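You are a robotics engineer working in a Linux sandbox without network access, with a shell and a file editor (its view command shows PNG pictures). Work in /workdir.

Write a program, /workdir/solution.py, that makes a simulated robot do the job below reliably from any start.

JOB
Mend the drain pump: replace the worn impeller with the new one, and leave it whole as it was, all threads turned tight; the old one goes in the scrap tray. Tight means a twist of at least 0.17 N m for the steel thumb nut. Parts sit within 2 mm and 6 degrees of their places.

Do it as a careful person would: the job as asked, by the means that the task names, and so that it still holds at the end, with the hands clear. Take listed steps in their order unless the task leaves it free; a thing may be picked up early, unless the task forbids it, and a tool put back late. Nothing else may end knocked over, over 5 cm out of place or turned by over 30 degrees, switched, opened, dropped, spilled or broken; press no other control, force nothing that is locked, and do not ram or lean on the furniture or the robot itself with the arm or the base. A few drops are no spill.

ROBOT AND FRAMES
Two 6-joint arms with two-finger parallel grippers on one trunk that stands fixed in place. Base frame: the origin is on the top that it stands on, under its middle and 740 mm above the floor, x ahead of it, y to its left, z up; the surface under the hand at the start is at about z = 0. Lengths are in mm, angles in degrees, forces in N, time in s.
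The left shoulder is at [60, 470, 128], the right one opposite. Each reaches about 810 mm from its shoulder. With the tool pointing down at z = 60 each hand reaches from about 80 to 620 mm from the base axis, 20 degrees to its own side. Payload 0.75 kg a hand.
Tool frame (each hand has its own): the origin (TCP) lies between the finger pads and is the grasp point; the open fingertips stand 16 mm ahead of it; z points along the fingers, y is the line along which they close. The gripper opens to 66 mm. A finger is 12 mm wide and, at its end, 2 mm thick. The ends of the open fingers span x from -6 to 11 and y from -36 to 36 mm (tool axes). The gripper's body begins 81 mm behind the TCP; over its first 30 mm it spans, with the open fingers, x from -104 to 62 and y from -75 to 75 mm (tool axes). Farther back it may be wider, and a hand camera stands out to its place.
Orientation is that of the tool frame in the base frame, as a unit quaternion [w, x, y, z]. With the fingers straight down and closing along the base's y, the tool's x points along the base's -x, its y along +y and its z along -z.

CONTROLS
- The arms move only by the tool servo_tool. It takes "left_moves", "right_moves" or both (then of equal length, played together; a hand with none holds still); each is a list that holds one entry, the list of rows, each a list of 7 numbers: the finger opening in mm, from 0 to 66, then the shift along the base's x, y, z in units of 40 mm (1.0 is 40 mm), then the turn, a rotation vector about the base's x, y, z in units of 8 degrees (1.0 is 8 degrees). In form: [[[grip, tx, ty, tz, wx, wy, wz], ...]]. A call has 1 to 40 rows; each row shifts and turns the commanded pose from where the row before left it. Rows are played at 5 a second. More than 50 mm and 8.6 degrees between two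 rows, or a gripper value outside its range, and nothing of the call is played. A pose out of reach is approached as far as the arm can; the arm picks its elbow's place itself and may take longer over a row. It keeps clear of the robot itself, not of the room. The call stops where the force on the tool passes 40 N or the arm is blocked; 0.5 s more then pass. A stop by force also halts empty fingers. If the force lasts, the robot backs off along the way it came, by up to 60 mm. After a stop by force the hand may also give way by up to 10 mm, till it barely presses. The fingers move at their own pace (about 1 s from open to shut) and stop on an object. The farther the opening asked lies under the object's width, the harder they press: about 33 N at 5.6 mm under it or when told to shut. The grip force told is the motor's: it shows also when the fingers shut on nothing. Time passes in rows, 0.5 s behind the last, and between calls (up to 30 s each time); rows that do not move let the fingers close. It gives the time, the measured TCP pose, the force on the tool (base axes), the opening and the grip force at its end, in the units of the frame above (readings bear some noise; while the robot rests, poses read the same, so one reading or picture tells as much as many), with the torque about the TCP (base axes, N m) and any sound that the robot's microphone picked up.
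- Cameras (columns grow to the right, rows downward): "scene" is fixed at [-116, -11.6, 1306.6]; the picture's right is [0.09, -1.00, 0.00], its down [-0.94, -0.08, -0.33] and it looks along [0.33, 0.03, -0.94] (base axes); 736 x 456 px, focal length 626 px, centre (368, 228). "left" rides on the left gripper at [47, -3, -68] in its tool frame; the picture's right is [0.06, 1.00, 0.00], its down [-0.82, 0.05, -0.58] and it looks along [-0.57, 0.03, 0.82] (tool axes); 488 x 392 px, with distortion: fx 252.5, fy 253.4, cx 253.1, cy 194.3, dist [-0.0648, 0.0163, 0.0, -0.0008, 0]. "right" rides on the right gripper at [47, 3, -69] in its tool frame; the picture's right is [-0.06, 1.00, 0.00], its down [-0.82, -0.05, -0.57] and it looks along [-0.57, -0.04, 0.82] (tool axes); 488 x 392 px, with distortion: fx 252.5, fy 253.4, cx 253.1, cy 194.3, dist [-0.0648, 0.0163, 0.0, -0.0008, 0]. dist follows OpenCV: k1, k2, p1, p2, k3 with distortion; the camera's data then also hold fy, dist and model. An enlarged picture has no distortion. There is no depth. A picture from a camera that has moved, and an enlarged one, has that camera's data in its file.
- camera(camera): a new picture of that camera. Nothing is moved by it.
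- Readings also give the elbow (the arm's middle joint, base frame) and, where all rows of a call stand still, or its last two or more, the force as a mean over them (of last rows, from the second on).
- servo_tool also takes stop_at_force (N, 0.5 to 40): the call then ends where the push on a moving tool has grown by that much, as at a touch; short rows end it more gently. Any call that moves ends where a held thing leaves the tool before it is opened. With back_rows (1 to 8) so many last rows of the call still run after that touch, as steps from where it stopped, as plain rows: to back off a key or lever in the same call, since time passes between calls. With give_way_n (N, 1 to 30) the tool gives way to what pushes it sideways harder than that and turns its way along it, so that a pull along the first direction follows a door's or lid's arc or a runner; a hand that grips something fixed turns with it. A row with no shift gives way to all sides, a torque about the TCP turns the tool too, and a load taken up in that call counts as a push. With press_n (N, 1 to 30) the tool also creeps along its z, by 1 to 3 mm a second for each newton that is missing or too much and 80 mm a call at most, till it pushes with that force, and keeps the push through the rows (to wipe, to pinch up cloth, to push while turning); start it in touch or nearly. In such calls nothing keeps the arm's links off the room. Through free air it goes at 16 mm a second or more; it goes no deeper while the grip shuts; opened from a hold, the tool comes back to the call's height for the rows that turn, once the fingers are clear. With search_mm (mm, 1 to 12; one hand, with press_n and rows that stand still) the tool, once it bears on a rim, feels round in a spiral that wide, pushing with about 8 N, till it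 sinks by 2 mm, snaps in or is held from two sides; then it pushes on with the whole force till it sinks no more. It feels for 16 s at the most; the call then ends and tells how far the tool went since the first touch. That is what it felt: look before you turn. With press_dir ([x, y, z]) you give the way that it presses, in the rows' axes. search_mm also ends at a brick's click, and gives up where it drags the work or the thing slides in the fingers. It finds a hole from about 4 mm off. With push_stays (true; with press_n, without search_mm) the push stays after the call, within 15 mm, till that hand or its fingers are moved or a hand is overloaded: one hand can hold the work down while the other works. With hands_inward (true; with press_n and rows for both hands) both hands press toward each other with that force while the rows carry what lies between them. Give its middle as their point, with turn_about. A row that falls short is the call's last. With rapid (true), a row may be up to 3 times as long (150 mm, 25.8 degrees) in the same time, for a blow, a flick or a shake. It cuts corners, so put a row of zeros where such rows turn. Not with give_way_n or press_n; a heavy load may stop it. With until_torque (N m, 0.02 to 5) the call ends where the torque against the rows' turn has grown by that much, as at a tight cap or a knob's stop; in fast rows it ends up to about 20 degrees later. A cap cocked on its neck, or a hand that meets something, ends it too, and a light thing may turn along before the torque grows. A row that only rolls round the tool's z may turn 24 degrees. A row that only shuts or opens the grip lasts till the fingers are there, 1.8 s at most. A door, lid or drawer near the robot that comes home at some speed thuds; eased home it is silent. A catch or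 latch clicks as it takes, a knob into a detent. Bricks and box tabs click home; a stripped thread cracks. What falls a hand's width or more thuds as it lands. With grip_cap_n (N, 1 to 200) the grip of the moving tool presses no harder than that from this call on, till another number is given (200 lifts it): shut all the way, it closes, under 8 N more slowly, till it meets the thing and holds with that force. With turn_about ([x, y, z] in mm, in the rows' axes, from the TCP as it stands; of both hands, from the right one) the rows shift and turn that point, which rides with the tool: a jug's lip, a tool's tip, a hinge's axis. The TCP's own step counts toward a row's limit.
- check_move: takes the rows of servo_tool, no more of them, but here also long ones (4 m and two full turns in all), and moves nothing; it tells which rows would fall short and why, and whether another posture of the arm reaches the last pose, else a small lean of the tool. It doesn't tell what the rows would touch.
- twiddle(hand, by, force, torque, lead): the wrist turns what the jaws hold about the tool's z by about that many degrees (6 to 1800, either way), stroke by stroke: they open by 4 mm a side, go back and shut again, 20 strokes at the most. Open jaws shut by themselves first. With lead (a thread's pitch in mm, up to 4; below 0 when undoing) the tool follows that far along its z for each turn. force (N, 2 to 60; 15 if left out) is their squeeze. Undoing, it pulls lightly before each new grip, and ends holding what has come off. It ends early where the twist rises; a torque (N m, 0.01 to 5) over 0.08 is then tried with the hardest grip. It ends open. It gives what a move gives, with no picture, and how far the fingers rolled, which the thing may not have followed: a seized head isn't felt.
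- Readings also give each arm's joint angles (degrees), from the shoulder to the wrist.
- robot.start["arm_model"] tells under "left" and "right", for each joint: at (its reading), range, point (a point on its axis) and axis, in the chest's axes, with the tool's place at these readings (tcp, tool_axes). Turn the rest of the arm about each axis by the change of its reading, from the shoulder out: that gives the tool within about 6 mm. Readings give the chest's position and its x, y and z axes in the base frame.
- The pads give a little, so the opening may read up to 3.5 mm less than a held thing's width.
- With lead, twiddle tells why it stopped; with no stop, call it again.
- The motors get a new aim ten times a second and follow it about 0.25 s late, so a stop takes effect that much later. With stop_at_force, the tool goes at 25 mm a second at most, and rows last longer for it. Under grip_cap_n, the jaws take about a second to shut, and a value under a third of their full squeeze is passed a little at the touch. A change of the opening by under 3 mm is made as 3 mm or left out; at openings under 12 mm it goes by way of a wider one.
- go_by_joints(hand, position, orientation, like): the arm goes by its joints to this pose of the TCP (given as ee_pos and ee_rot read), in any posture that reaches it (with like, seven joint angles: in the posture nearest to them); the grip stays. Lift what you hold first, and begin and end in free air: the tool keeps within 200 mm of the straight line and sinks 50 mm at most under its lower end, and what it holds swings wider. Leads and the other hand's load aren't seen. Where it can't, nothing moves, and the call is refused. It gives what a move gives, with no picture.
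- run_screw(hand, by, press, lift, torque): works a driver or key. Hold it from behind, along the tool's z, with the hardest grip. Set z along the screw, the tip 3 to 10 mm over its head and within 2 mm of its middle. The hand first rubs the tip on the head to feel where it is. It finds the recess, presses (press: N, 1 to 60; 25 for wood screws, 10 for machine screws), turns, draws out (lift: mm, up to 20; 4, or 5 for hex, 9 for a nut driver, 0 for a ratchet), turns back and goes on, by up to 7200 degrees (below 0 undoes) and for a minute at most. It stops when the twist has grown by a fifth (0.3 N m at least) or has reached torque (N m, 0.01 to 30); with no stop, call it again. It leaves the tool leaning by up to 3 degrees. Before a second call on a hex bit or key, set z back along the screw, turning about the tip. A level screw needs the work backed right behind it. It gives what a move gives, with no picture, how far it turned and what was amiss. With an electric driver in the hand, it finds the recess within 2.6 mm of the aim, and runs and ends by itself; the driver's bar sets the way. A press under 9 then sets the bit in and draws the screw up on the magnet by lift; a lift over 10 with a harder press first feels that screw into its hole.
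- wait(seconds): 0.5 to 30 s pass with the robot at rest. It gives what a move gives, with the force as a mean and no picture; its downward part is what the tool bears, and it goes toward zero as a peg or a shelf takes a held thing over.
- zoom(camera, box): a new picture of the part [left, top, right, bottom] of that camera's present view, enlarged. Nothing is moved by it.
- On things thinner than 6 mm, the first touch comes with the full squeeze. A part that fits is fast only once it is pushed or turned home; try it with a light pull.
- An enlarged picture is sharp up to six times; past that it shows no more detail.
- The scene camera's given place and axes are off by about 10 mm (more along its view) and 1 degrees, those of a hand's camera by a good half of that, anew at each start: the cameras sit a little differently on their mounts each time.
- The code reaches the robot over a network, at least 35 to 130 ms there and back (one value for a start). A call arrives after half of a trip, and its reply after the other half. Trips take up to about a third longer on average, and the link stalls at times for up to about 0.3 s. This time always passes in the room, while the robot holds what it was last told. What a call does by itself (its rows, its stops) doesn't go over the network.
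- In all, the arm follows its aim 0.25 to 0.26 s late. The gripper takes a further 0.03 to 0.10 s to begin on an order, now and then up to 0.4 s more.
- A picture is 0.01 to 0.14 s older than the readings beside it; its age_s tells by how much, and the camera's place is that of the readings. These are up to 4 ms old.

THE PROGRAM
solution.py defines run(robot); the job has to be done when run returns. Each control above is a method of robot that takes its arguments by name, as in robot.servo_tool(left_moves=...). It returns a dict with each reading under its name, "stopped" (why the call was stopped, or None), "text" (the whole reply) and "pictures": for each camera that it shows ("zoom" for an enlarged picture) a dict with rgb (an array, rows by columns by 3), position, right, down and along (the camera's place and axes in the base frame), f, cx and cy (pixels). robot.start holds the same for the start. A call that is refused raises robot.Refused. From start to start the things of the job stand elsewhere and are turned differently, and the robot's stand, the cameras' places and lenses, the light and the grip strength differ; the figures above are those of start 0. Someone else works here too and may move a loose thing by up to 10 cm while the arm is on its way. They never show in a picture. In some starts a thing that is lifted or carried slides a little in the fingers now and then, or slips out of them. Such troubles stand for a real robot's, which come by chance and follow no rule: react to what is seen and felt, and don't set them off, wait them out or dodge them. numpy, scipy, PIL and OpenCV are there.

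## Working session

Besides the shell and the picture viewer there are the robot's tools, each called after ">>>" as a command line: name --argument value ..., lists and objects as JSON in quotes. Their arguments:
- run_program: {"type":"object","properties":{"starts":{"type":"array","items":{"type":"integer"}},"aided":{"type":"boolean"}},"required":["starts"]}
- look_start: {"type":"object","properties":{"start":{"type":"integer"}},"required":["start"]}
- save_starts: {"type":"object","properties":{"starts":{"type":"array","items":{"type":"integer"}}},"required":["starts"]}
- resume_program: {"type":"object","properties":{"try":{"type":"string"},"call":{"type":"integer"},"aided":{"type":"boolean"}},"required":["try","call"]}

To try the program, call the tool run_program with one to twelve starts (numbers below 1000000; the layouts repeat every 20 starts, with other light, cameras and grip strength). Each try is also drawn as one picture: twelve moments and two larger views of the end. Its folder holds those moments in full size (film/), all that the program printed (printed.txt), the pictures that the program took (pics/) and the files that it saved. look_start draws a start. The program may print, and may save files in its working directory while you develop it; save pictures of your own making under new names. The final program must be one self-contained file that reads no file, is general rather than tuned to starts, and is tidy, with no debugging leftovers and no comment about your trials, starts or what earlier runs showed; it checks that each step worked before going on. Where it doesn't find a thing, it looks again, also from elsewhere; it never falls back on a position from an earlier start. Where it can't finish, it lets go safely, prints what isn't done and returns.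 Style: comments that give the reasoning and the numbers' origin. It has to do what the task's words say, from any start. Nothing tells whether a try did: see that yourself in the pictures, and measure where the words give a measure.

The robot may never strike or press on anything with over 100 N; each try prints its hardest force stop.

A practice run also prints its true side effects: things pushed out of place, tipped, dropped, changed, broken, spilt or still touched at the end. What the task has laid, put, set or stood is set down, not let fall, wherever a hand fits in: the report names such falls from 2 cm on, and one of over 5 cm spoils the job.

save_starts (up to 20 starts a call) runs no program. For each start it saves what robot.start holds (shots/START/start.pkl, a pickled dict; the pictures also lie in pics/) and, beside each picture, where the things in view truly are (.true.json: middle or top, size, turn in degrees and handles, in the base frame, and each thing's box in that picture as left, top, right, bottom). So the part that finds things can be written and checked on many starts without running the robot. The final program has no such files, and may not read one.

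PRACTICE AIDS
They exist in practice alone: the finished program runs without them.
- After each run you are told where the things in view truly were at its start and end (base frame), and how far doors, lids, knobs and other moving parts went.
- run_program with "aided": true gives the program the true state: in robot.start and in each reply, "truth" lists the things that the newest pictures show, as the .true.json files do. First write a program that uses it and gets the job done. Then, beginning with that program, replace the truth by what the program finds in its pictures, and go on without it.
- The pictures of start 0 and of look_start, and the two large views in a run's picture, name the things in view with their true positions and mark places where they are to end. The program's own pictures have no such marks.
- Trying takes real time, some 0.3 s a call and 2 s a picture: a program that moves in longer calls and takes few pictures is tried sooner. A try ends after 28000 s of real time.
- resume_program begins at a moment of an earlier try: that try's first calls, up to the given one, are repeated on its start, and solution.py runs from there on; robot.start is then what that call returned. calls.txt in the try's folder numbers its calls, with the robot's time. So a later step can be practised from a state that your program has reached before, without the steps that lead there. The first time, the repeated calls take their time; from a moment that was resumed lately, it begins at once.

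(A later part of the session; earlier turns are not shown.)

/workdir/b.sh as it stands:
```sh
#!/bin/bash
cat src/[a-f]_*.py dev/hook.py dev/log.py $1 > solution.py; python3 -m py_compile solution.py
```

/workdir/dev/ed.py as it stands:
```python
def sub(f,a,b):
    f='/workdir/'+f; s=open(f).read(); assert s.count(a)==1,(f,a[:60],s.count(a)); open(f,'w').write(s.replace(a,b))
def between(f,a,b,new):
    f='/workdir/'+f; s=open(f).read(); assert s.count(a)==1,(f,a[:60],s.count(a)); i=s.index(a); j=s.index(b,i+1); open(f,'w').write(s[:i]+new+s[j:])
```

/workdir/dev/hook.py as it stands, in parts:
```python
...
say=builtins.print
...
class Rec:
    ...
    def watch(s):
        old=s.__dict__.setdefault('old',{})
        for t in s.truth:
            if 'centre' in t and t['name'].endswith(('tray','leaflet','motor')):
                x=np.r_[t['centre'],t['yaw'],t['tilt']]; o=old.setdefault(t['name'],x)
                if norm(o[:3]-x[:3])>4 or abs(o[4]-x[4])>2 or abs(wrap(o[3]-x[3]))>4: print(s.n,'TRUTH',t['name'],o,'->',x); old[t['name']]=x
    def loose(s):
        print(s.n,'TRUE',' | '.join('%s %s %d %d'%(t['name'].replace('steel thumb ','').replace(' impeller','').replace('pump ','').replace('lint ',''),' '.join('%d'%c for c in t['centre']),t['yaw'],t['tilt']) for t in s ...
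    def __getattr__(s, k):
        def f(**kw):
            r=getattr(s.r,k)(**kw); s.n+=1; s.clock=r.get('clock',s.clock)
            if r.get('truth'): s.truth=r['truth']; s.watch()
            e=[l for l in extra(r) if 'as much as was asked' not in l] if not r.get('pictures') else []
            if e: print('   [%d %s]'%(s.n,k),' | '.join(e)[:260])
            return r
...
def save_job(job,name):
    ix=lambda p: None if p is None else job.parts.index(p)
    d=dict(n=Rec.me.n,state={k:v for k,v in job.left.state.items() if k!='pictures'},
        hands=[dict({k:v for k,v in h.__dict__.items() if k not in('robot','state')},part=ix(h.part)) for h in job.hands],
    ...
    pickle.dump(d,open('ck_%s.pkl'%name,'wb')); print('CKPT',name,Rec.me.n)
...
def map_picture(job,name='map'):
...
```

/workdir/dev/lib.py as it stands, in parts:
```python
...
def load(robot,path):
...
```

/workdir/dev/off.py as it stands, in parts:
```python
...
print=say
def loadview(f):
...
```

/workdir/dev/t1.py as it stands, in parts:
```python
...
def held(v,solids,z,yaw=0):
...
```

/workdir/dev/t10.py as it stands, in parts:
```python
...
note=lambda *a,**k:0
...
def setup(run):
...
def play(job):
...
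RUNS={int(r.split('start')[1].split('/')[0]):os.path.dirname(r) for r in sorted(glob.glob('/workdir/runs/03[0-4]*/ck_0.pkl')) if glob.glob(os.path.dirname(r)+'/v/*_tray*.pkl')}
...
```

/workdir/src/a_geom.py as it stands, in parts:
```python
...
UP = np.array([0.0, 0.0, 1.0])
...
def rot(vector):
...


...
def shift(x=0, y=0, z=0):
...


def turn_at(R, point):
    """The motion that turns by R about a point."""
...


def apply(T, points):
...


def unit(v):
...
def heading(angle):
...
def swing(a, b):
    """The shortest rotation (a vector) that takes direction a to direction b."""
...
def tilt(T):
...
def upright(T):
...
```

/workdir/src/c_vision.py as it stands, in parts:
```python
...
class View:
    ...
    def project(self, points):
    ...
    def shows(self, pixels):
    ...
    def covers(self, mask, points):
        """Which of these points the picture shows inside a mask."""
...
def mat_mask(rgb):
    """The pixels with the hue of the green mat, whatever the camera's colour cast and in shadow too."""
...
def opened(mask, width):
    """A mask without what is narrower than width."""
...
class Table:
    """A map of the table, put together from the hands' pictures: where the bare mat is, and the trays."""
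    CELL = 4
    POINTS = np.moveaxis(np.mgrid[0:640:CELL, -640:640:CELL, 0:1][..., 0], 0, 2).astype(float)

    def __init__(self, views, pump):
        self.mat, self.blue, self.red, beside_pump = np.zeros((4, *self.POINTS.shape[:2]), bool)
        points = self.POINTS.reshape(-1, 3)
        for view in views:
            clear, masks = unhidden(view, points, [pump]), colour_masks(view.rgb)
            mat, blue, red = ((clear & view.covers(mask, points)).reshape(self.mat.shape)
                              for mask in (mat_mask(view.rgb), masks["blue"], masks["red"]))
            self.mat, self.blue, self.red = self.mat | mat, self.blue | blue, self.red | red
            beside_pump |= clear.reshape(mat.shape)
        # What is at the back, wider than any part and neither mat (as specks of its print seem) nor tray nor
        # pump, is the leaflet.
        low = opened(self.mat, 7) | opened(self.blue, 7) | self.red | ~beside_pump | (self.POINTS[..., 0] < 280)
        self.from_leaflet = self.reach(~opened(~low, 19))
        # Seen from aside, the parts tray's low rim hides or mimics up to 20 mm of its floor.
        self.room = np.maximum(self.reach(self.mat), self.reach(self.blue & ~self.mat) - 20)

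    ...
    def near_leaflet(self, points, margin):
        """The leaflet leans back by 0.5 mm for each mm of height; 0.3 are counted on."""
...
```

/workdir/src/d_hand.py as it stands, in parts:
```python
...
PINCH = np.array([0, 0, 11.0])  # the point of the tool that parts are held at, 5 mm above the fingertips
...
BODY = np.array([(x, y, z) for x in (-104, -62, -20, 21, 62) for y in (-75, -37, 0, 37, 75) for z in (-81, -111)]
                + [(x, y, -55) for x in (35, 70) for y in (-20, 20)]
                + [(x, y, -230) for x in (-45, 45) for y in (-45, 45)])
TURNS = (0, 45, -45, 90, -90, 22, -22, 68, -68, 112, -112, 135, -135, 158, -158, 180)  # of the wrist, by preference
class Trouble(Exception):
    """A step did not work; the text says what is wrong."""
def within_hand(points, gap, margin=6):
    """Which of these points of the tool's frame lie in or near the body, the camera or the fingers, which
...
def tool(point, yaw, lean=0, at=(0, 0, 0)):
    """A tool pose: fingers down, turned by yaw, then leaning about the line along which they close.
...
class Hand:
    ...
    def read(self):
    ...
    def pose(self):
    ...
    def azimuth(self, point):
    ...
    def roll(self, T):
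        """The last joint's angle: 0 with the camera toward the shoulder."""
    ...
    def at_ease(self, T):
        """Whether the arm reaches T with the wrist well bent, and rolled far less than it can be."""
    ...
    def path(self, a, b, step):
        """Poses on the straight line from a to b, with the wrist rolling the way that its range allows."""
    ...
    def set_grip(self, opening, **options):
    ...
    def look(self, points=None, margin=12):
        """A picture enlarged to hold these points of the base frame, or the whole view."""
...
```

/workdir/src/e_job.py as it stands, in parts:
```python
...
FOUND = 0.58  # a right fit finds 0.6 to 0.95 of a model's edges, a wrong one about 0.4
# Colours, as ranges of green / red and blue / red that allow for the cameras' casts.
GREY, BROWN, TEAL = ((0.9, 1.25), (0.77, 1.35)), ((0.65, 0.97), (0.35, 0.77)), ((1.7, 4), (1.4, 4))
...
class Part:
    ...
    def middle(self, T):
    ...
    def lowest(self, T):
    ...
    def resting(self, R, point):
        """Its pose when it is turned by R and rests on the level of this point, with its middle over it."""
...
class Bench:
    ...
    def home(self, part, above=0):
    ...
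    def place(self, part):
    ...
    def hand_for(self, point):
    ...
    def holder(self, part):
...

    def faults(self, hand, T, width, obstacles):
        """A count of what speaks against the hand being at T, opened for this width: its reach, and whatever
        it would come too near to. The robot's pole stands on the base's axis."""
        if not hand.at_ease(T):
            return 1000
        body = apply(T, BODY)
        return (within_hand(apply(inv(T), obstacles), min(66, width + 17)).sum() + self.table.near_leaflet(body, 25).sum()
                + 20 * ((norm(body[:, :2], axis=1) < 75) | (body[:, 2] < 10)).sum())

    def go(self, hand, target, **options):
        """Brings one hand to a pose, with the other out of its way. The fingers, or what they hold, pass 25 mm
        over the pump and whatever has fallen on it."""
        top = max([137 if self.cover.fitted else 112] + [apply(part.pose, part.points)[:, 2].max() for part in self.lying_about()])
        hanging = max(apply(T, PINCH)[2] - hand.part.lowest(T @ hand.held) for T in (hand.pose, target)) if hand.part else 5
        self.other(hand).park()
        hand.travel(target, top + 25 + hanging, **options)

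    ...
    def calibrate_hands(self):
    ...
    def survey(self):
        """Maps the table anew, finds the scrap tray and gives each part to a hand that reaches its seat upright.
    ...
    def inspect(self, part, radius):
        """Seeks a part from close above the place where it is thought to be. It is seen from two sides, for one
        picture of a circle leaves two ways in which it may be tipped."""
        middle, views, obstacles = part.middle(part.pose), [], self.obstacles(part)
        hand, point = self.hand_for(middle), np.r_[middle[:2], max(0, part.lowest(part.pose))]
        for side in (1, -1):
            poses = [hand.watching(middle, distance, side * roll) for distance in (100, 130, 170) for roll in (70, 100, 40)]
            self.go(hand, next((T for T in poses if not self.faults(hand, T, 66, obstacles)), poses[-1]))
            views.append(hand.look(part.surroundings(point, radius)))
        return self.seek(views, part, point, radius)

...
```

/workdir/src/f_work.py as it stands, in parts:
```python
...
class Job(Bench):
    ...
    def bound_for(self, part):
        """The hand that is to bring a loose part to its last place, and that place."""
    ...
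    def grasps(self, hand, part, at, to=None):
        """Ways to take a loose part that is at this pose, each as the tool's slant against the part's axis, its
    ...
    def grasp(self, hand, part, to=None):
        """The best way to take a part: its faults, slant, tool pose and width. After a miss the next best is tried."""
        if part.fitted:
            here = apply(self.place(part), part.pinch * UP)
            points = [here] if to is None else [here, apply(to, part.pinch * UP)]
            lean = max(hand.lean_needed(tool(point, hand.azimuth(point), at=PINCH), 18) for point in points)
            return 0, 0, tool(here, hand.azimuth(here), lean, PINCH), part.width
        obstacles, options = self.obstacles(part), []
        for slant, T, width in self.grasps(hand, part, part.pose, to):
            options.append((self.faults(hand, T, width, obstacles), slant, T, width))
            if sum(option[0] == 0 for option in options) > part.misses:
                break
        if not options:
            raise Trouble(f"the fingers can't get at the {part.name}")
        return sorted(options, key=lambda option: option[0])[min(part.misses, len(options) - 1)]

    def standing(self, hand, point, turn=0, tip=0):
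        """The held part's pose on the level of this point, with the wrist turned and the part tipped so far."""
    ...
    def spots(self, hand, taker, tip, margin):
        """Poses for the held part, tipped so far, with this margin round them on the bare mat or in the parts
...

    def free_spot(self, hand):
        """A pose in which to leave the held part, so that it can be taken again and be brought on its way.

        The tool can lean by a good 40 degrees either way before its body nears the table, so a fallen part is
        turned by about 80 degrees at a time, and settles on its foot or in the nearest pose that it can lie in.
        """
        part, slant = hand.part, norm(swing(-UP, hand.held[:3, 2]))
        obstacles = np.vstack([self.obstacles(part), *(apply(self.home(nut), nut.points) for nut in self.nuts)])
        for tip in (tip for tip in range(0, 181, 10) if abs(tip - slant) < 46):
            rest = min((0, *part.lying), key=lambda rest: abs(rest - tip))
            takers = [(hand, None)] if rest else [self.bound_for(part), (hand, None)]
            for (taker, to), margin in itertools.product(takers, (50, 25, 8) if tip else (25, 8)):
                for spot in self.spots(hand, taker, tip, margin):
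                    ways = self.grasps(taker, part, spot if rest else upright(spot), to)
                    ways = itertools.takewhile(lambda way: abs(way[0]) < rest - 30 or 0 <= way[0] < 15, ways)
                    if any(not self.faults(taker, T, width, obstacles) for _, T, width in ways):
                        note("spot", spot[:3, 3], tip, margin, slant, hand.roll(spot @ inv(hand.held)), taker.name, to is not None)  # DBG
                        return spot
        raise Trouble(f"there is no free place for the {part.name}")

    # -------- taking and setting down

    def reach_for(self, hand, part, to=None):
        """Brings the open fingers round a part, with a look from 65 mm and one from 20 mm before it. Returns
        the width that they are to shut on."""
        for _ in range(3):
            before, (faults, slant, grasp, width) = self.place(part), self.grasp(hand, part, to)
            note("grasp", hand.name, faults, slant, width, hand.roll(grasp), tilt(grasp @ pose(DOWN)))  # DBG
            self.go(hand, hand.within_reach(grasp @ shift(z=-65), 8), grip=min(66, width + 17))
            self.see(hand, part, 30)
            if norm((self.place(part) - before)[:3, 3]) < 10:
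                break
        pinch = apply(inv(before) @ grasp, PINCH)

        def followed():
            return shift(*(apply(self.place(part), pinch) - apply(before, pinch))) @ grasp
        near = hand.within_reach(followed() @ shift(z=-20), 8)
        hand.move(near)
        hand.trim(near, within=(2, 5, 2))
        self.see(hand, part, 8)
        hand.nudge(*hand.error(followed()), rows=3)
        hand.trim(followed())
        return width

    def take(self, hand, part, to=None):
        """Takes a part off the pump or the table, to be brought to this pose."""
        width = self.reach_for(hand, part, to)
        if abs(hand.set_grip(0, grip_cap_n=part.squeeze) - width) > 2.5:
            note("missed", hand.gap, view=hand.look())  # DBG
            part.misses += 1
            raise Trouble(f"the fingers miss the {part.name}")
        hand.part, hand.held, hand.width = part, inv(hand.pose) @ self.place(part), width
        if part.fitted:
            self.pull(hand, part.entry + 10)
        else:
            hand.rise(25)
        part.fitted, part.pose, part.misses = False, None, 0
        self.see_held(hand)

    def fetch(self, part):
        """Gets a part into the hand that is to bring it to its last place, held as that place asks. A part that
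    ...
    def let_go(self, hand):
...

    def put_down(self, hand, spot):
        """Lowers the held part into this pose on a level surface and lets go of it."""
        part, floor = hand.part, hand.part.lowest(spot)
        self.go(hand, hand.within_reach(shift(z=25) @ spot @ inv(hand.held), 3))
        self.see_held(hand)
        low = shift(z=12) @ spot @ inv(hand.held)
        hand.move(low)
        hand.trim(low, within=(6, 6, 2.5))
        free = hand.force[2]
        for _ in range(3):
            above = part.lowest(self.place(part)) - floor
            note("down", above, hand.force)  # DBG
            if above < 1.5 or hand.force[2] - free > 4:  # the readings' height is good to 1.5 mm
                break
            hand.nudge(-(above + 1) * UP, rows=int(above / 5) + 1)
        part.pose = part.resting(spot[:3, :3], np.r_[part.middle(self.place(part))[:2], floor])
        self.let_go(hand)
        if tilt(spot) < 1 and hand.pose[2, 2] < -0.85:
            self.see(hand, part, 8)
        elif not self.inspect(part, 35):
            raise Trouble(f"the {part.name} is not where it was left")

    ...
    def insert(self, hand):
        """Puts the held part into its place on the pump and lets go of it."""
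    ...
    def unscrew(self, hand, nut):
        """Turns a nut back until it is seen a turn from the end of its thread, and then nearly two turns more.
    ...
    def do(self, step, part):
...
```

```bash
cd /workdir && grep -c . runs/035_start{5,18,3,12}/log.txt; grep "MISHAP\|TOSSED\|GOT\|TROUBLE\| spot \|real" runs/035_start5/log.txt | cut -c1-170; echo; grep "MISHAP\|TOSSED\|GOT\|TROUBLE\| spot \|real" runs/035_start18/log.txt | cut -c1-170
```

```text
runs/035_start5/log.txt:515
runs/035_start18/log.txt:801
runs/035_start3/log.txt:652
runs/035_start12/log.txt:1301
63 101 spot [160.   0.   0.] 0 25 0.19 -0.11 right True
88 132 spot [ 432. -144.    0.] 0 25 0.15 90.09 right True
TOSSED new impeller 0 70.92480535521514 [ 422.71 -128.42  128.08] 91
MISHAP 91 tossed do>step
136 218 spot [160.  16.   0.] 0 25 42.15 71.97 right True
GOT new impeller 160
160 261 spot [ 432. -144.    0.] 0 25 0.24 89.9 right True
245 388 spot [240. 144.   0.] 0 25 1.45 -0.02 left True
TOSSED thumb nut 0 69.30411935909994 [221.53 140.92  91.14] 248
MISHAP 248 tossed do>step
282 453 spot [380.35 132.11  20.14] 140 50 146.83 -0.23 left False
305 511 spot [380.3  132.07  20.15] 140 50 146.79 -0.16 left False
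328 573 spot [377.86 314.23  18.33] 100 25 145.48 132.73 left False
356 616 spot [382.52 128.05   1.14] 10 50 48.41 101.38 left True
GOT thumb nut 382
382 655 spot [384. 128.   0.] 0 25 0.39 44.87 left True
405 677 spot [384. 128.   0.] 0 25 0.62 45.08 left True
TOSSED thumb nut 0 64.32503270442488 [371.48 126.03 126.8 ] 408
MISHAP 408 tossed do>step
GOT thumb nut 447
447 744 spot [240. 144.   0.] 0 25 0.8 0.35 left True
533 868 spot [ 192. -176.    0.] 0 25 1.16 0.12 right True
557 892 spot [ 512. -240.    0.] 0 25 0.44 -22.2 right True
TOSSED cover 0 71.49201646065528 [ 497.96 -216.13  156.57] 560
MISHAP 560 tossed do>step
GOT cover 596
596 966 spot [ 512. -240.    0.] 0 25 0.82 -44.62 right True
620 992 spot [  -0. -160.    0.] 0 25 1.21 88.29 right True
TOSSED strainer 0 78.07613012099688 [  24.04 -158.37  119.63] 623
MISHAP 623 tossed do>step
GOT strainer 658
658 1058 spot [ 464. -368.    0.] 0 25 0.19 -0.28 right True
683 1101 spot [416. -48.   0.] 0 25 0.47 135.37 right True
MISHAP 684 the worn impeller has left the fingers do>step>toss>go>travel>move>play
721 1170 spot [399.88 125.3   22.93] 110 50 148.09 -98.5 left False
745 1206 spot [352.78 158.13  23.2 ] 90 50 126.81 -102.81 left False
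767 1240 spot [151.2    9.92  20.02] 60 50 98.31 -100.06 right True
GOT worn impeller 789
789 1281 spot [   0. -160.    0.] 0 25 0.18 90.42 right True
real 1340.8051459789276

57 100 spot [448. 144.   0.] 0 25 0.74 -134.59 left True
TOSSED new impeller 0 66.54147460219004 [451.92 158.91 130.21] 60
MISHAP 60 tossed do>step
97 167 spot [363.64 297.57  25.76] 70 50 108.62 -0.29 left False
120 209 spot [340.13 300.96  24.02] 60 50 98.78 120.17 left True
MISHAP 140 the new impeller is not where it was do>step>fetch>take>reach_for>see
GOT new impeller 171
171 294 spot [144. 160.   0.] 0 25 8.22 -1.96 left True
257 426 spot [432. 144.   0.] 0 25 0.73 -44.61 left True
TOSSED thumb nut 0 56.236312412475925 [431.31 150.08 141.41] 260
MISHAP 260 tossed do>step
300 498 spot [378.76 302.33   8.36] 40 50 76.31 109.62 left False
GOT thumb nut 326
326 541 spot [432. 144.   0.] 0 25 14.17 -57.48 left True
349 568 spot [432. 144.   0.] 0 25 0.09 -45.02 left True
TOSSED thumb nut 0 58.67868533266568 [431.67 146.3  149.72] 352
MISHAP 352 tossed do>step
391 643 spot [431.59 -42.52  20.17] 140 50 147.39 43.4 right False
411 696 spot [432.12 -53.49  20.09] 140 50 148.44 -130.6 right False
432 755 spot [432.19 -53.49  20.15] 140 50 148.18 -130.75 right False
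455 817 spot [432.34 -53.49  20.16] 140 50 142.96 -133.49 right False
480 887 spot [426.51 -48.23  20.17] 140 50 147.44 -48.7 right False
507 949 spot [432.7  -53.45  20.16] 140 50 155.99 55.19 right False
MISHAP 508 the thumb nut has left the fingers do>step>fetch>put_down>go>travel>move>play
542 1026 spot [ 273.3  -133.34   20.15] 140 50 169.7 92.06 right False
570 1084 spot [364.84 359.81  18.42] 100 50 139.3 -121.21 left False
GOT thumb nut 598
598 1130 spot [432. 144.   0.] 0 25 8.19 -50.19 left True
679 1251 spot [320. 288.   4.] 0 25 0.27 0.01 left True
699 1274 spot [400. 336.   4.] 0 25 0.88 -66.9 left True
TOSSED cover 0 71.5914010811908 [424.17 364.92 124.51] 702
MISHAP 702 tossed do>step
GOT cover 734
734 1349 spot [560. 352.   0.] 0 25 4.99 64.27 left True
757 1376 spot [192. -64.   0.] 0 25 4.58 -0.06 left True
TOSSED strainer 0 56.820380386397055 [185.4  -57.41 113.29] 760
MISHAP 760 tossed do>step
796 1442 spot [ 244.97 -121.61   30.04] 90 50 133.51 49.07 right False
817 1483 spot [204.34 -61.71  30.85] 100 50 138.01 -106.73 left False
848 1538 spot [ 244.9  -121.73   30.1 ] 90 50 132.97 48.92 right False
MISHAP 874 the fingers miss the strainer do>step>fetch>take
MISHAP 895 the pump is not where it was do>recover>on_pump>see_fitted>see_pump
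944 1697 spot [228.79 -68.23  30.71] 110 50 146.61 -75.51 left False
GOT strainer 973
973 1751 spot [416. 320.   4.] 0 25 0.73 0.21 left True
1004 1802 spot [160.   0.   0.] 0 25 5.02 0.06 right True
1032 1836 spot [320. -96.   0.] 0 25 0.73 -0.38 right True
TOSSED worn impeller 0 57.81013953629017 [308.86 -78.51 133.83] 1035
MISHAP 1035 tossed do>step
1109 1972 spot [205.69 -60.4   23.2 ] 90 50 127.94 -110.27 left False
1136 2020 spot [403.89 -49.85  20.03] 60 50 105.68 -104.47 right True
GOT worn impeller 1156
```

```bash
cd /workdir && grep -n "MISHAP\|TOSSED\|GOT\|TROUBLE\|\[[0-9]* servo\|\[[0-9]* go_by\| seek " runs/035_start13/log.txt | cut -c1-260 | tail -32; ls runs/035_start13 runs/035_start13/film | head -60
```

```text
283:MISHAP 365 the right hand meets something do>recover>find_loose>inspect>go>travel>move>play
285:   [366 servo_tool] stops so far: 3, the hardest at 69 N
286:   [367 servo_tool] stops so far: 3, the hardest at 69 N
287:   [368 servo_tool] stops so far: 3, the hardest at 69 N
288:   [369 go_by_joints] stops so far: 3, the hardest at 69 N
289:   [370 servo_tool] stops so far: 3, the hardest at 69 N
291:   [372 servo_tool] stops so far: 3, the hardest at 69 N
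292:   [374 servo_tool] stops so far: 3, the hardest at 69 N
293:   [376 servo_tool] stops so far: 3, the hardest at 69 N
294:   [378 servo_tool] stops so far: 3, the hardest at 69 N
301:   [380 servo_tool] stops so far: 3, the hardest at 69 N
304:   [382 servo_tool] stops so far: 3, the hardest at 69 N
306:384 713 seek thumb nut [ 627.22 -403.42    0.  ] [ 627.52 -407.78    9.86] -0.67 49.86 97 [(50, np.float64(100.0))]
307:   [385 servo_tool] stops so far: 3, the hardest at 69 N
308:   [387 servo_tool] stops so far: 4, the hardest at 69 N | stopped in row 6 (right hand): the force on the tool passed its limit at 62 N (the readings are from after the stop); the commanded pose is now the measured one
309:MISHAP 387 the right hand meets something do>recover>find_loose>inspect>go>travel>move>play
311:   [388 servo_tool] stops so far: 4, the hardest at 69 N
312:   [389 servo_tool] stops so far: 4, the hardest at 69 N
313:   [390 servo_tool] stops so far: 4, the hardest at 69 N
314:   [391 go_by_joints] stops so far: 4, the hardest at 69 N
315:   [392 servo_tool] stops so far: 4, the hardest at 69 N
317:   [394 servo_tool] stops so far: 4, the hardest at 69 N
318:   [396 servo_tool] stops so far: 4, the hardest at 69 N
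319:   [398 servo_tool] stops so far: 4, the hardest at 69 N
320:   [400 servo_tool] stops so far: 4, the hardest at 69 N
327:   [402 servo_tool] stops so far: 4, the hardest at 69 N
330:   [404 servo_tool] stops so far: 4, the hardest at 69 N
332:406 750 seek thumb nut [ 627.3  -403.43    0.  ] [ 627.16 -407.87    9.9 ] -0.64 49.9 103 [(50, np.float64(100.0))]
333:   [407 servo_tool] stops so far: 4, the hardest at 69 N
334:   [409 servo_tool] stops so far: 5, the hardest at 69 N | stopped in row 5 (right hand): the force on the tool passed its limit at 49 N (the readings are from after the stop); the commanded pose is now the measured one
335:MISHAP 409 the right hand meets something do>recover>find_loose>inspect>go>travel>move>play
337:TROUBLE the right hand meets something
runs/035_start13:
calls.txt
ck_end.pkl
film
film.png
log.txt
map.png
pics
printed.txt
solution.py
v

runs/035_start13/film:
00_0s.png
01_27s.png
02_62s.png
03_104s.png
04_137s.png
05_174s.png
06_222s.png
07_283s.png
08_352s.png
09_517s.png
10_646s.png
11_756s.png
```

View /workdir/runs/035_start13/film/11_756s.png

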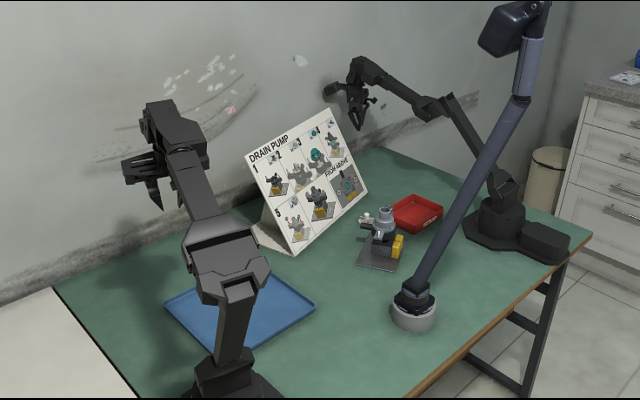

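```bash
cd /workdir && tail -5 runs/035_start13/calls.txt | cut -c1-300; python3 - <<'E'
import pickle,numpy as np
np.set_printoptions(precision=1,suppress=True)
d=pickle.load(open('runs/035_start13/ck_end.pkl','rb')) if 0 else None
E
ls runs/035_start13/v | tail -12
```

```text
405 750.1 s camera
406 750.3 s zoom
407 753.9 s servo_tool
408 754.0 s zoom
409 755.7 s servo_tool
0401_trayx.jpg
0401_trayx.pkl
0401_trayxx.jpg
0401_trayxx.pkl
0401_trayxxx.jpg
0401_trayxxx.pkl
0403_fitted.jpg
0403_fitted.pkl
0403_pump.jpg
0403_pump.pkl
0406_seek.jpg
0406_seek.pkl
```

```bash
cd /workdir && cat dev/off.py | head -30; cat dev/t10.py; cat > /tmp/edge.py <<'E'
import sys,glob; sys.path.insert(0,'/workdir/dev')
from off import *
import os
seen=set()
for run in sorted(glob.glob('/workdir/runs/03[0-5]_*'))[::-1]:
    k=int(run.split('start')[1])
    if k in seen: continue
    fs=sorted(glob.glob(run+'/v/*_tray*.pkl'))[:4]
    if len(fs)<4: continue
    seen.add(k)
    P=np.moveaxis(np.mgrid[-200:900:4,-800:800:4,0:1][...,0],0,2).astype(float)
    m=np.zeros(P.shape[:2],bool); s=m.copy()
    for f in fs:
        v=loadview(f); v=v[0] if isinstance(v,tuple) else v
        m|=v.covers(mat_mask(v.rgb),P.reshape(-1,3)).reshape(m.shape)
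        s|=v.shows(v.project(P.reshape(-1,3))).reshape(m.shape)
    m=opened(m,5)
    xs=P[:,0,0]; ys=P[0,:,1]
    far=[xs[m[:,j]].max() if m[:,j].any() else 0 for j in range(len(ys))]
    print(k,[int(np.median(far[j-8:j+8])) for j in (75,100,125,275,300,325)],'y',ys[m.sum(0)>10].min(),ys[m.sum(0)>10].max(),'xmin',xs[m.sum(1)>10].min(), 'seen to',xs[s[:,100]].max())
E
python3 /tmp/edge.py
```

```text
import sys,glob
exec(''.join(open(f).read() for f in sorted(glob.glob('/workdir/src/[a-f]_*.py'))+['/workdir/dev/hook.py']))
print=say
def loadview(f):
    d=pickle.load(open(f,'rb')); v=View.__new__(View); v.__dict__.update(d); v.image=cv2.GaussianBlur(16*np.sqrt(v.rgb.astype(np.float32)+4),(0,0),0.7); v.unclaimed=np.ones(v.rgb.shape[:2],np.float32); return v
exec(open('/workdir/dev/off.py').read())
note=lambda *a,**k:0
class Sim(Job):
    def take(s,hand,part,to=None):
        f,sl,T,w=s.grasp(hand,part,to); hand.part,hand.held,hand.width=part,inv(T)@s.place(part),w; hand.T=T
        s.log.append('%s%s%s%s'%(hand.name[0].upper(),part.name[:2],'/%d'%sl if sl else '','!%d'%f if f else '')); part.fitted,part.pose=False,None
    def put_down(s,hand,spot):
        p=hand.part; t=tilt(spot); rest=min((0,*p.lying),key=lambda r:abs(r-t)); ax=unit(swing(UP,spot[:3,2]))
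        p.pose=p.resting(rot(ax*(rest-t))@spot[:3,:3],np.r_[p.middle(spot)[:2],p.lowest(spot)]); hand.part=None; s.spots_.append((p,p.pose))
        if t>1: s.log.append('t%d'%round(t))
    def place(s,part):
        h=s.holder(part); return h.T@h.held if h else Job.place(s,part)
def setup(run):
    i=int(run.split('start')[1])
    class R: start=pickle.load(open('/workdir/shots/%d/start.pkl'%(i%20),'rb'))
    job=Sim(R()); job.log=[]; job.spots_=[]; d=pickle.load(open(run+'/ck_0.pkl','rb')); job.pump=d['job']['pump']
    vs=[loadview(f) for f in sorted(glob.glob(run+'/v/*_tray*.pkl'))[:4]]; P=(job.pump_solids(),job.pump); job.table=Table(vs,P)
    job.tray=best(find_tray(v,(320,-250),250,[P]) for v in vs)[0]
    for part in job.parts:
        seat=job.home(part)[:3,3]; wish={job.worn:job.right,job.new:job.left}.get(part,job.hand_for(job.pump[:3,3])); part.hand=wish if wish.distance(seat)<545 else job.hand_for(seat)
    job.new.pose=shift(*newpos(i),4)
    return i,job
def newpos(i):
    import json
    for f in glob.glob('/workdir/shots/%d/pics/*.true.json'%(i%20)):
        d=json.load(open(f)); d=d if isinstance(d,list) else d.get('things',d)
        for t in d:
            if t['name']=='new impeller' and 'centre' in t: return t['centre'][:2]
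    return 330,300
def play(job):
    for p in (*job.nuts,job.cover,job.strainer): job.take(p.hand,p); job.put_down(p.hand,job.free_spot(p.hand))
    job.fetch(job.worn); h=job.right; job.worn.pose=job.tray@shift(z=4); h.part=None; job.log.append('|')
    for p in (job.new,job.strainer,job.cover,*job.nuts): job.fetch(p); p.hand.part=None; p.fitted=True
sys.path.insert(0,'/workdir/dev')
RUNS={int(r.split('start')[1].split('/')[0]):os.path.dirname(r) for r in sorted(glob.glob('/workdir/runs/03[0-4]*/ck_0.pkl')) if glob.glob(os.path.dirname(r)+'/v/*_tray*.pkl')}
if __name__=='__main__':
    ims=[]
    for i in map(int,sys.argv[1:]) if sys.argv[1:] else sorted(RUNS):
        i,job=setup(RUNS[i]); t=time.time()
        try: play(job)
        except Trouble as e: job.log.append(str(e))
        print(i,'%.0fs'%(time.time()-t),' '.join(job.log))
        for p,T in job.spots_: p.pose=T
        map_picture(job,'/tmp/m'); im=cv2.imread('/tmp/m.png'); cv2.putText(im,str(i),(5,310),0,.8,(255,255,255),2); ims.append(cv2.resize(im,None,fx=.6,fy=.6,interpolation=cv2.INTER_AREA))
    ims+=[0*ims[0]]*(-len(ims)%4); cv2.imwrite('/workdir/m1.png',np.vstack([np.hstack(ims[k:k+4]) for k in range(0,len(ims),4)]))
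9 [894, 680, 680, 680, 680, 680] y -572.0 668.0 xmin -128.0 seen to 896.0
5 [730, 728, 728, 728, 736, 680] y -568.0 664.0 xmin -80.0 seen to 896.0
3 [732, 736, 736, 524, 728, 690] y -568.0 672.0 xmin -80.0 seen to 896.0
18 [744, 740, 740, 736, 740, 740] y -572.0 672.0 xmin -72.0 seen to 896.0
13 [680, 684, 448, 676, 676, 676] y -672.0 568.0 xmin -136.0 seen to 896.0
12 [828, 740, 744, 740, 740, 736] y -568.0 664.0 xmin -76.0 seen to 896.0
8 [732, 736, 740, 752, 752, 752] y -656.0 656.0 xmin -76.0 seen to 896.0
6 [718, 728, 728, 736, 736, 736] y -576.0 664.0 xmin -80.0 seen to 896.0
4 [736, 732, 740, 732, 736, 736] y -672.0 568.0 xmin -80.0 seen to 896.0
2 [754, 752, 744, 732, 732, 736] y -588.0 676.0 xmin -80.0 seen to 896.0
19 [740, 740, 744, 736, 736, 736] y -568.0 676.0 xmin -76.0 seen to 896.0
17 [732, 732, 732, 736, 740, 740] y -576.0 668.0 xmin -80.0 seen to 896.0
16 [736, 736, 736, 732, 732, 724] y -564.0 672.0 xmin -80.0 seen to 896.0
14 [736, 736, 736, 730, 732, 736] y -572.0 668.0 xmin -76.0 seen to 896.0
15 [740, 740, 736, 732, 732, 732] y -572.0 672.0 xmin -80.0 seen to 896.0
11 [730, 732, 732, 724, 724, 728] y -568.0 672.0 xmin -88.0 seen to 896.0
10 [630, 740, 740, 732, 740, 740] y -624.0 616.0 xmin -76.0 seen to 896.0
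1 [622, 696, 696, 692, 692, 692] y -632.0 616.0 xmin -128.0 seen to 896.0
7 [732, 732, 728, 740, 744, 744] y -632.0 616.0 xmin -84.0 seen to 896.0
0 [744, 740, 740, 744, 744, 740] y -576.0 668.0 xmin -76.0 seen to 896.0
```

```bash
cd /workdir && cp -r src old/src7 && cat > /tmp/e.py <<'E'
import sys; sys.path.insert(0,'/workdir/dev')
from ed import *
sub('src/c_vision.py','np.mgrid[0:640:CELL, -640','np.mgrid[0:800:CELL, -640')
sub('src/c_vision.py','''        # Seen from aside, the parts''','''        # The wall stands where the mat ends.
        self.wall = np.median([self.POINTS[strip, 0, 0].max() for strip in opened(self.mat, 7).T if strip.any()] or [0])
        # Seen from aside, the parts''')
between('src/e_job.py','    def faults(self','    def go(self','''    def faults(self, hand, T, width, obstacles):
        """A count of what speaks against the hand being at T, opened for this width. Coming near the light
        things counts little; a strained arm counts more, and most of all coming near the table, the wall or
        the robot's pole, which stands on the base's axis."""
        body = apply(T, BODY)
        return (within_hand(apply(inv(T), obstacles), min(66, width + 17)).sum() + self.table.near_leaflet(body, 25).sum()
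                + BARRED * (not hand.at_ease(T))
                + 2 * BARRED * ((body[:, 2] < 10) | (body[:, 0] > self.table.wall - 15) | (norm(body[:, :2], axis=1) < 75)).sum())

''')
sub('src/e_job.py','''# Colours, as ranges''','''BARRED = 50  # so many faults rule out a way to take a part
# Colours, as ranges''')
sub('src/e_job.py','''for distance in (100, 130, 170) for roll in (70, 100, 40)]
            self.go(hand, next((T for T in poses if not self.faults(hand, T, 66, obstacles)), poses[-1]))''','''for distance in (100, 130, 170, 220) for roll in (70, 100, 40, 15)]
            self.go(hand, min(poses, key=lambda T: self.faults(hand, T, 66, obstacles)))''')
sub('src/f_work.py','''        if not options:
            raise Trouble(f"the fingers can't get at the {part.name}")
        return sorted(options, key=lambda option: option[0])[min(part.misses, len(options) - 1)]''','''        options = sorted((option for option in options if option[0] < BARRED), key=lambda option: option[0])
        return options[min(part.misses, len(options) - 1)] if options else (BARRED, 0, None, 0)''')
sub('src/f_work.py','''            note("grasp", hand.name''','''            if faults >= BARRED:
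                raise Trouble(f"the fingers can't get at the {part.name}")
            note("grasp", hand.name''')
sub('src/f_work.py','''        if abs(hand.set_grip(0, grip_cap_n=part.squeeze) - width) > 2.5:
            note("missed", hand.gap, view=hand.look())  # DBG
''','''        if not -3.8 < hand.set_grip(0, grip_cap_n=part.squeeze) - width < 2.5:  # a thin rim sinks into the pads
            note("missed", hand.gap, view=hand.look())  # DBG
            hand.set_grip(min(66, width + 17))
''')
between('src/f_work.py','    def free_spot(self','    # -------- taking and','''    def free_spot(self, hand):
        """A pose in which to leave the held part, so that it can be taken again and be brought on its way. A part
        that is held aslant is brought as near to upright as the tool can lean, which is a good 40 degrees."""
        part, slant = hand.part, norm(swing(-UP, hand.held[:3, 2]))
        obstacles = np.vstack([self.obstacles(part), *(apply(self.home(nut), nut.points) for nut in self.nuts)])
        for tip in (tip for tip in range(0, 181, 10) if abs(tip - slant) < 46):
            for (taker, to), margin in itertools.product((self.bound_for(part), (hand, None)), (50, 25, 8) if tip else (25, 8)):
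                for spot in self.spots(hand, taker, tip, margin):
                    stood = part.resting(upright(spot)[:3, :3], np.r_[part.middle(spot)[:2], part.lowest(spot)])
                    ways = itertools.takewhile(lambda way: 0 <= way[0] < 15, self.grasps(taker, part, stood, to))
                    if any(not self.faults(taker, T, width, obstacles) for _, T, width in ways):
                        note("spot", spot[:3, 3], tip, margin, slant, hand.roll(spot @ inv(hand.held)), taker.name, to is not None)  # DBG
                        return spot
        raise Trouble(f"there is no free place for the {part.name}")

''')
sub('src/f_work.py','''    def put_down(self, hand, spot):''','''    def roll_up(self, hand):
        """Rolls a tipped part over the edge that it stands on until it will fall on its foot. The mat grips that
        edge under a light push, while the part turns between the loosened pads and the tool straightens."""
        part, hand.part = hand.part, None
        pinch, aims = apply(inv(hand.held), PINCH), [shift(z=-3) @ hand.aim]
        while tilt(part.pose) > 30:
            points, turn = apply(part.pose, part.points), 6 * unit(swing(part.pose[:3, 2], UP))
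            before, part.pose = part.pose, turn_at(rot(turn), points[np.argmin(points[:, 2])]) @ part.pose
            step = (apply(part.pose, pinch) - apply(before, pinch)) * [1.2, 1.2, 1]  # more, as the arm lags
            aims.append(shift(*step) @ turn_at(rot(-0.25 * turn), apply(aims[-1], PINCH)) @ aims[-1])
        hand.play(aims, 0, grip_cap_n=4)
        note("rolled", hand.gap, hand.force, apply(hand.pose, PINCH) - apply(part.pose, pinch), view=hand.look())  # DBG

    def put_down(self, hand, spot):''')
sub('src/f_work.py','''floor])
        self.let_go(hand)''','''floor])
        if tilt(spot) > 45:
            self.roll_up(hand)
        self.let_go(hand)''')
sub('dev/hook.py',"t['yaw'],t['tilt']) for t in s.truth or []","t.get('yaw',0),t.get('tilt',-1)) for t in s.truth or []")
sub('dev/hook.py',"x=np.r_[t['centre'],t['yaw'],t['tilt']]","x=np.r_[t['centre'],t.get('yaw',0),t.get('tilt',0)]")
sub('dev/hook.py',"if 'as much as was asked' not in l]","if 'as much as was asked' not in l and not l.startswith('stops so far')]")
sub('dev/t10.py',"t=tilt(spot); rest=min((0,*p.lying),key=lambda r:abs(r-t));","t=tilt(spot); rest=0;")
E
python3 /tmp/e.py && cat > dev/drop.py <<'E'
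def toss(job, part, rng, kind):
    hand = job.holder(part)
    for _ in range(400):
        if kind == 1:
            point = job.home(part)[:3, 3] * [1, 1, 0] + heading(rng.uniform(0, 360)) * rng.uniform(5, 30) + ((140 if job.cover.fitted else 115) + 15) * UP
            T, angle = job.standing(hand, point) @ inv(hand.held), rng.uniform(0, 15)
        else:
            if _ == 0: spot = next(job.spots(hand, hand, int(norm(swing(-UP, hand.held[:3, 2]))), 50), None); spot = job.free_spot(hand) if spot is None else spot
            T, angle = tool(spot[:3, 3] + rng.uniform(70, 110) * UP, hand.azimuth(spot[:3, 3]) + rng.choice(TURNS)), rng.uniform(55, 85)
        T = turn_at(rot(T[:3, 1] * rng.choice([-1, 1]) * angle), apply(T, PINCH)) @ T
        if not job.faults(hand, T, hand.width, job.obstacles(part)) and (kind != 2 or tilt(T @ hand.held) > 100 - _ / 10): break
    job.go(hand, T)
    part.pose, hand.part = job.place(part), None
    hand.set_grip(66); hand.set_grip(60)
    print('TOSSED', part.name, kind, tilt(part.pose), part.pose[:3, 3], Rec.me.n)
def exercise(job, part, rng, kinds):
    for kind in kinds:
        state = {'tossed': False}
        def step(part):
            if part.fitted and part in job.nuts and part.rise < 5: job.unscrew(part.hand, part)
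            if kind == 2 and not state['tossed']:
                if part.fitted: job.take(part.hand, part); job.put_down(part.hand, job.free_spot(part.hand))
                job.grasps = lambda *a: (w for w in Job.grasps(job, *a) if abs(w[0]) > 30)
                try: job.take(job.hand_for(part.pose[:3, 3]), part)
                finally: del job.grasps
            else: job.fetch(part)
            if not state['tossed']:
                state['tossed'] = True; toss(job, part, rng, kind); raise Trouble('tossed')
            Rec.me.loose(); print('GOT', part.name, Rec.me.n); hand = job.holder(part)
            job.put_down(hand, job.free_spot(hand))
        job.do(step, part)
@guarded
def run(robot):
    seed = int(abs(robot.start['left_ee_pos'][0]) * 1000); rng = np.random.default_rng(seed)
    robot = Rec(robot); job = Job(robot); t0 = time.time()
    try:
        job.calibrate_hands(); job.survey(); map_picture(job); job.do(job.find_spare, job.new)
        PLAN(job, rng)
        say('DONE')
    except Trouble as e: say('TROUBLE', e, robot.n); print('TROUBLE', e); save_job(job, 'end')
    print('real', time.time() - t0)
E
cat > dev/d1.py <<'E'
def PLAN(job, rng):
    exercise(job, job.new, rng, [2])
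    exercise(job, job.nuts[0], rng, [2])
    job.do(job.set_aside, job.nuts[1])
    exercise(job, job.cover, rng, [2])
    exercise(job, job.strainer, rng, [2])
E
time python3 dev/t10.py; python3 - <<'E'
import sys; sys.path.insert(0,'/workdir/dev'); sys.argv=['x']
exec(open('/workdir/dev/t10.py').read().split("if __name__")[0])
print([(i,setup(RUNS[i])[1].table.wall) for i in sorted(RUNS)])
E
```

```text
0 1s Lth Rth Rco Rst Rwo | Lne Rne Rst Rco Lth Rth
1 1s Rth Rth Rco Rst Rwo | Lne Rne Rst Rco Rth Rth
2 1s Lth Rth Lco Lst Lwo Rwo | Lne Lst Lco Lth Rth
3 1s Lth Lth Lco Lst Lwo Rwo | Lne Lst Lco Lth Lth
4 1s Rth Rth Rco Rst Rwo | Lne Rne Rst Rco Rth Rth
5 1s Lth Rth Rco Rst Rwo | Lne Rne Rst Rco Lth Rth
6 1s Lth Lth Lco Lst Lwo Rwo | Lne Lst Lco Lth Lth
7 1s Rth Rth Rco Rst Rwo | Lne Rne Rst Rco Rth Rth
8 1s Lth Lth Lco Lst Rwo | Lne Lst Lco Lth Lth
9 1s Lth Lth Lco Lst Lwo Rwo | Lne Lst Lco Lth Lth
10 1s Rth Rth Rco Rst Rwo | Lne Rne Rst Rco Rth Rth
11 1s Lth Lth Lco Lst Lwo Rwo | Lne Lst Lco Lth Lth
12 1s Lth Lth Lco Lst Lwo Rwo | Lne Lst Lco Lth Lth
13 1s Rth Rth Rco Rst Rwo | Lne Rne Rst Rco Rth Rth
14 1s Lth Lth Lco Lst Rwo | Lne Lst Lco Lth Lth
15 1s Lth Rth Rco Rst Rwo | Lne Rne Rst Rco Lth Rth
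16 1s Lth Rth Lco Lst Lwo Rwo | Lne Lst Lco Lth Rth
17 1s Lth Rth Lco Lst Lwo Rwo | Lne Lst Lco Lth Rth
18 1s Lth Lth Lco Lst Lwo Rwo | Lne Lst Lco Lth Lth
19 1s Lth Lth Lco Lst Lwo Rwo | Lne Lst Lco Lth Lth
[(0, np.float64(740.0)), (1, np.float64(692.0)), (2, np.float64(736.0)), (3, np.float64(728.0)), (4, np.float64(736.0)), (5, np.float64(728.0)), (6, np.float64(728.0)), (7, np.float64(732.0)), (8, np.float64(740.0)), (9, np.float64(680.0)), (10, np.float64(732.0)), (11, np.float64(724.0)), (12, np.float64(740.0)), (13, np.float64(676.0)), (14, np.float64(736.0)), (15, np.float64(732.0)), (16, np.float64(732.0)), (17, np.float64(732.0)), (18, np.float64(740.0)), (19, np.float64(736.0))]
real	1m5.710s
user	1m1.954s
sys	0m3.930s
```

```bash
cd /workdir && sed -i 's/\[shift(z=-3) @ hand.aim\]/[shift(z=-5) @ hand.aim]/' src/f_work.py && ./b.sh "dev/drop.py dev/d1.py"
```

```text
(no output)
```

>>> run_program --starts '[3,12,18,5]' --aided true

```text
start 3: the program ran to its end; ended at 897 s after 588 calls; force stops 0; side effects: none; picture: runs/036_start3/film.png
truly, at the start (base frame, mm): pump motor middle [328.0, 104.0, 56.0], turned -115.0 degrees; new impeller middle [329.0, 341.0, 18.0], turned -94.0 degrees; lint strainer middle [324.0, 105.0, 95.0], turned -115.0 degrees; pump cover middle [324.0, 105.0, 113.0], turned -115.0 degrees; steel thumb nut middle [350.0, 160.0, 103.0], turned -115.0 degrees; steel thumb nut middle [299.0, 51.0, 103.0], turned -115.0 degrees; scrap tray top [406.0, -217.0, 4.0], turned -109.0 degrees; scrap tray middle [406.0, -217.0, 18.0], turned -109.0 degrees; pump parts tray middle [324.0, 401.0, 8.0], turned -94.0 degrees; pump leaflet middle [606.0, 120.0, 133.0], turned -95.0 degrees
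truly, at the end (base frame, mm): pump motor middle [327.0, 104.0, 56.0], turned -115.0 degrees; new impeller middle [239.0, 223.0, 14.0], turned -99.0 degrees; lint strainer middle [324.0, 105.0, 95.0], turned -115.0 degrees; pump cover middle [190.0, -76.0, 23.0], turned 81.0 degrees; steel thumb nut middle [159.0, 145.0, 9.0], turned 79.0 degrees; steel thumb nut middle [366.0, 335.0, 13.0], turned 33.0 degrees; scrap tray top [406.0, -217.0, 4.0], turned -109.0 degrees; scrap tray middle [406.0, -217.0, 18.0], turned -109.0 degrees; pump parts tray middle [329.0, 398.0, 8.0], turned -94.0 degrees
MISHAP 65 tossed do>step
MISHAP 208 tossed do>step
MISHAP 383 tossed do>step
MISHAP 401 the pump is not where it was do>recover>on_pump>see_fitted>see_pump
MISHAP 447 the fingers miss the cover do>step>fetch>take
MISHAP 492 the fingers miss the cover do>step>fetch>take
MISHAP 536 the fingers miss the cover do>step>fetch>take
MISHAP 583 the left hand meets something do>recover>find_loose>inspect>go>travel>move>play
MISHAP 588 the left hand meets something do>recover>find_pump_again>find_pump>overlook>travel>move>play
TROUBLE the left hand meets something 588

start 12: the program ran to its end; ended at 1138 s after 710 calls; force stops 0; side effects: none; picture: runs/036_start12/film.png
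truly, at the start (base frame, mm): pump motor middle [244.0, 44.0, 56.0], turned -156.0 degrees; new impeller middle [347.0, 300.0, 18.0], turned -89.0 degrees; lint strainer middle [243.0, 47.0, 95.0], turned -156.0 degrees; pump cover middle [243.0, 47.0, 113.0], turned -156.0 degrees; steel thumb nut middle [298.0, 72.0, 103.0], turned -156.0 degrees; steel thumb nut middle [188.0, 23.0, 103.0], turned -156.0 degrees; scrap tray top [330.0, -272.0, 4.0], turned -89.0 degrees; scrap tray middle [330.0, -272.0, 18.0], turned -89.0 degrees; pump leaflet middle [562.0, -23.0, 133.0], turned -104.0 degrees; pump parts tray middle [336.0, 360.0, 8.0], turned -89.0 degrees
truly, at the end (base frame, mm): pump motor middle [244.0, 45.0, 56.0], turned -156.0 degrees; new impeller middle [362.0, 174.0, 14.0], turned 84.0 degrees; lint strainer middle [127.0, -78.0, 13.0], turned 87.0 degrees; pump cover middle [367.0, 315.0, 28.0], turned 169.0 degrees; steel thumb nut middle [391.0, 94.0, 9.0], turned -109.0 degrees; steel thumb nut middle [202.0, 171.0, 9.0], turned 68.0 degrees; worn impeller middle [243.0, 48.0, 82.0], turned -156.0 degrees; scrap tray top [330.0, -272.0, 4.0], turned -89.0 degrees; scrap tray middle [330.0, -272.0, 18.0], turned -89.0 degrees; pump leaflet middle [562.0, -23.0, 133.0], turned -104.0 degrees
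MISHAP 64 tossed do>step
MISHAP 180 the new impeller is not where it was left do>step>fetch>put_down
MISHAP 332 tossed do>step
MISHAP 529 tossed do>step
MISHAP 600 the strainer is not where it was do>step>take>reach_for>see
MISHAP 639 tossed do>step
DONE

start 18: the program ran to its end; ended at 1027 s after 642 calls; force stops 1, the hardest at 56 N; side effects: none; picture: runs/036_start18/film.png
truly, at the start (base frame, mm): pump motor middle [291.0, 72.0, 56.0], turned -42.0 degrees; new impeller middle [355.0, 287.0, 18.0], turned -96.0 degrees; lint strainer middle [288.0, 70.0, 95.0], turned -42.0 degrees; pump cover middle [288.0, 70.0, 113.0], turned -42.0 degrees; steel thumb nut middle [244.0, 109.0, 103.0], turned -42.0 degrees; steel thumb nut middle [333.0, 30.0, 103.0], turned -42.0 degrees; scrap tray top [407.0, -210.0, 4.0], turned -89.0 degrees; scrap tray middle [407.0, -210.0, 18.0], turned -89.0 degrees; pump parts tray middle [352.0, 348.0, 8.0], turned -96.0 degrees; pump leaflet middle [609.0, 15.0, 133.0], turned -90.0 degrees
truly, at the end (base frame, mm): pump motor middle [267.0, 64.0, 56.0], turned -9.0 degrees; new impeller middle [427.0, 148.0, 14.0], turned -173.0 degrees; lint strainer middle [284.0, 304.0, 17.0], turned 70.0 degrees; pump cover middle [154.0, -74.0, 24.0], turned -27.0 degrees; steel thumb nut middle [422.0, 50.0, 9.0], turned 39.0 degrees; steel thumb nut middle [202.0, 177.0, 9.0], turned -173.0 degrees; worn impeller middle [266.0, 60.0, 82.0], turned -9.0 degrees; scrap tray top [407.0, -210.0, 4.0], turned -89.0 degrees; pump parts tray middle [335.0, 344.0, 8.0], turned -97.0 degrees; scrap tray middle [407.0, -210.0, 18.0], turned -89.0 degrees; pump leaflet middle [609.0, 15.0, 133.0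], turned -90.0 degrees
MISHAP 61 the left hand meets something do>step>toss>go>travel>move>play
MISHAP 121 the new impeller is not where it was do>step>fetch>take>reach_for>see
MISHAP 233 a thumb nut is not on its stud do>step>unscrew>gauge
MISHAP 323 tossed do>step
MISHAP 521 tossed do>step
MISHAP 598 tossed do>step
DONE

start 5: the program ran to its end; ended at 1038 s after 655 calls; force stops 0; side effects: none; picture: runs/036_start5/film.png
truly, at the start (base frame, mm): pump motor middle [298.0, -28.0, 56.0], turned -102.0 degrees; new impeller middle [322.0, 296.0, 18.0], turned -94.0 degrees; lint strainer middle [295.0, -27.0, 95.0], turned -102.0 degrees; pump cover middle [295.0, -27.0, 113.0], turned -102.0 degrees; steel thumb nut middle [307.0, 32.0, 103.0], turned -102.0 degrees; steel thumb nut middle [283.0, -86.0, 103.0], turned -102.0 degrees; scrap tray top [338.0, -268.0, 4.0], turned -98.0 degrees; scrap tray middle [338.0, -268.0, 18.0], turned -98.0 degrees; pump leaflet middle [594.0, 105.0, 133.0], turned -92.0 degrees; pump parts tray middle [316.0, 357.0, 8.0], turned -94.0 degrees
truly, at the end (base frame, mm): pump motor middle [297.0, -31.0, 56.0], turned -104.0 degrees; new impeller middle [432.0, -148.0, 14.0], turned -13.0 degrees; lint strainer middle [21.0, -158.0, 13.0], turned -70.0 degrees; pump cover middle [500.0, -245.0, 24.0], turned 64.0 degrees; steel thumb nut middle [195.0, -180.0, 9.0], turned 4.0 degrees; worn impeller middle [293.0, -30.0, 82.0], turned -104.0 degrees; scrap tray top [338.0, -268.0, 4.0], turned -98.0 degrees; scrap tray middle [338.0, -268.0, 18.0], turned -98.0 degrees; pump parts tray middle [316.0, 357.0, 8.0], turned -94.0 degrees
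MISHAP 63 tossed do>step
MISHAP 222 tossed do>step
MISHAP 258 the thumb nut has left the fingers do>step>fetch>take>rise>play
MISHAP 467 tossed do>step
MISHAP 582 tossed do>step
DONE
```

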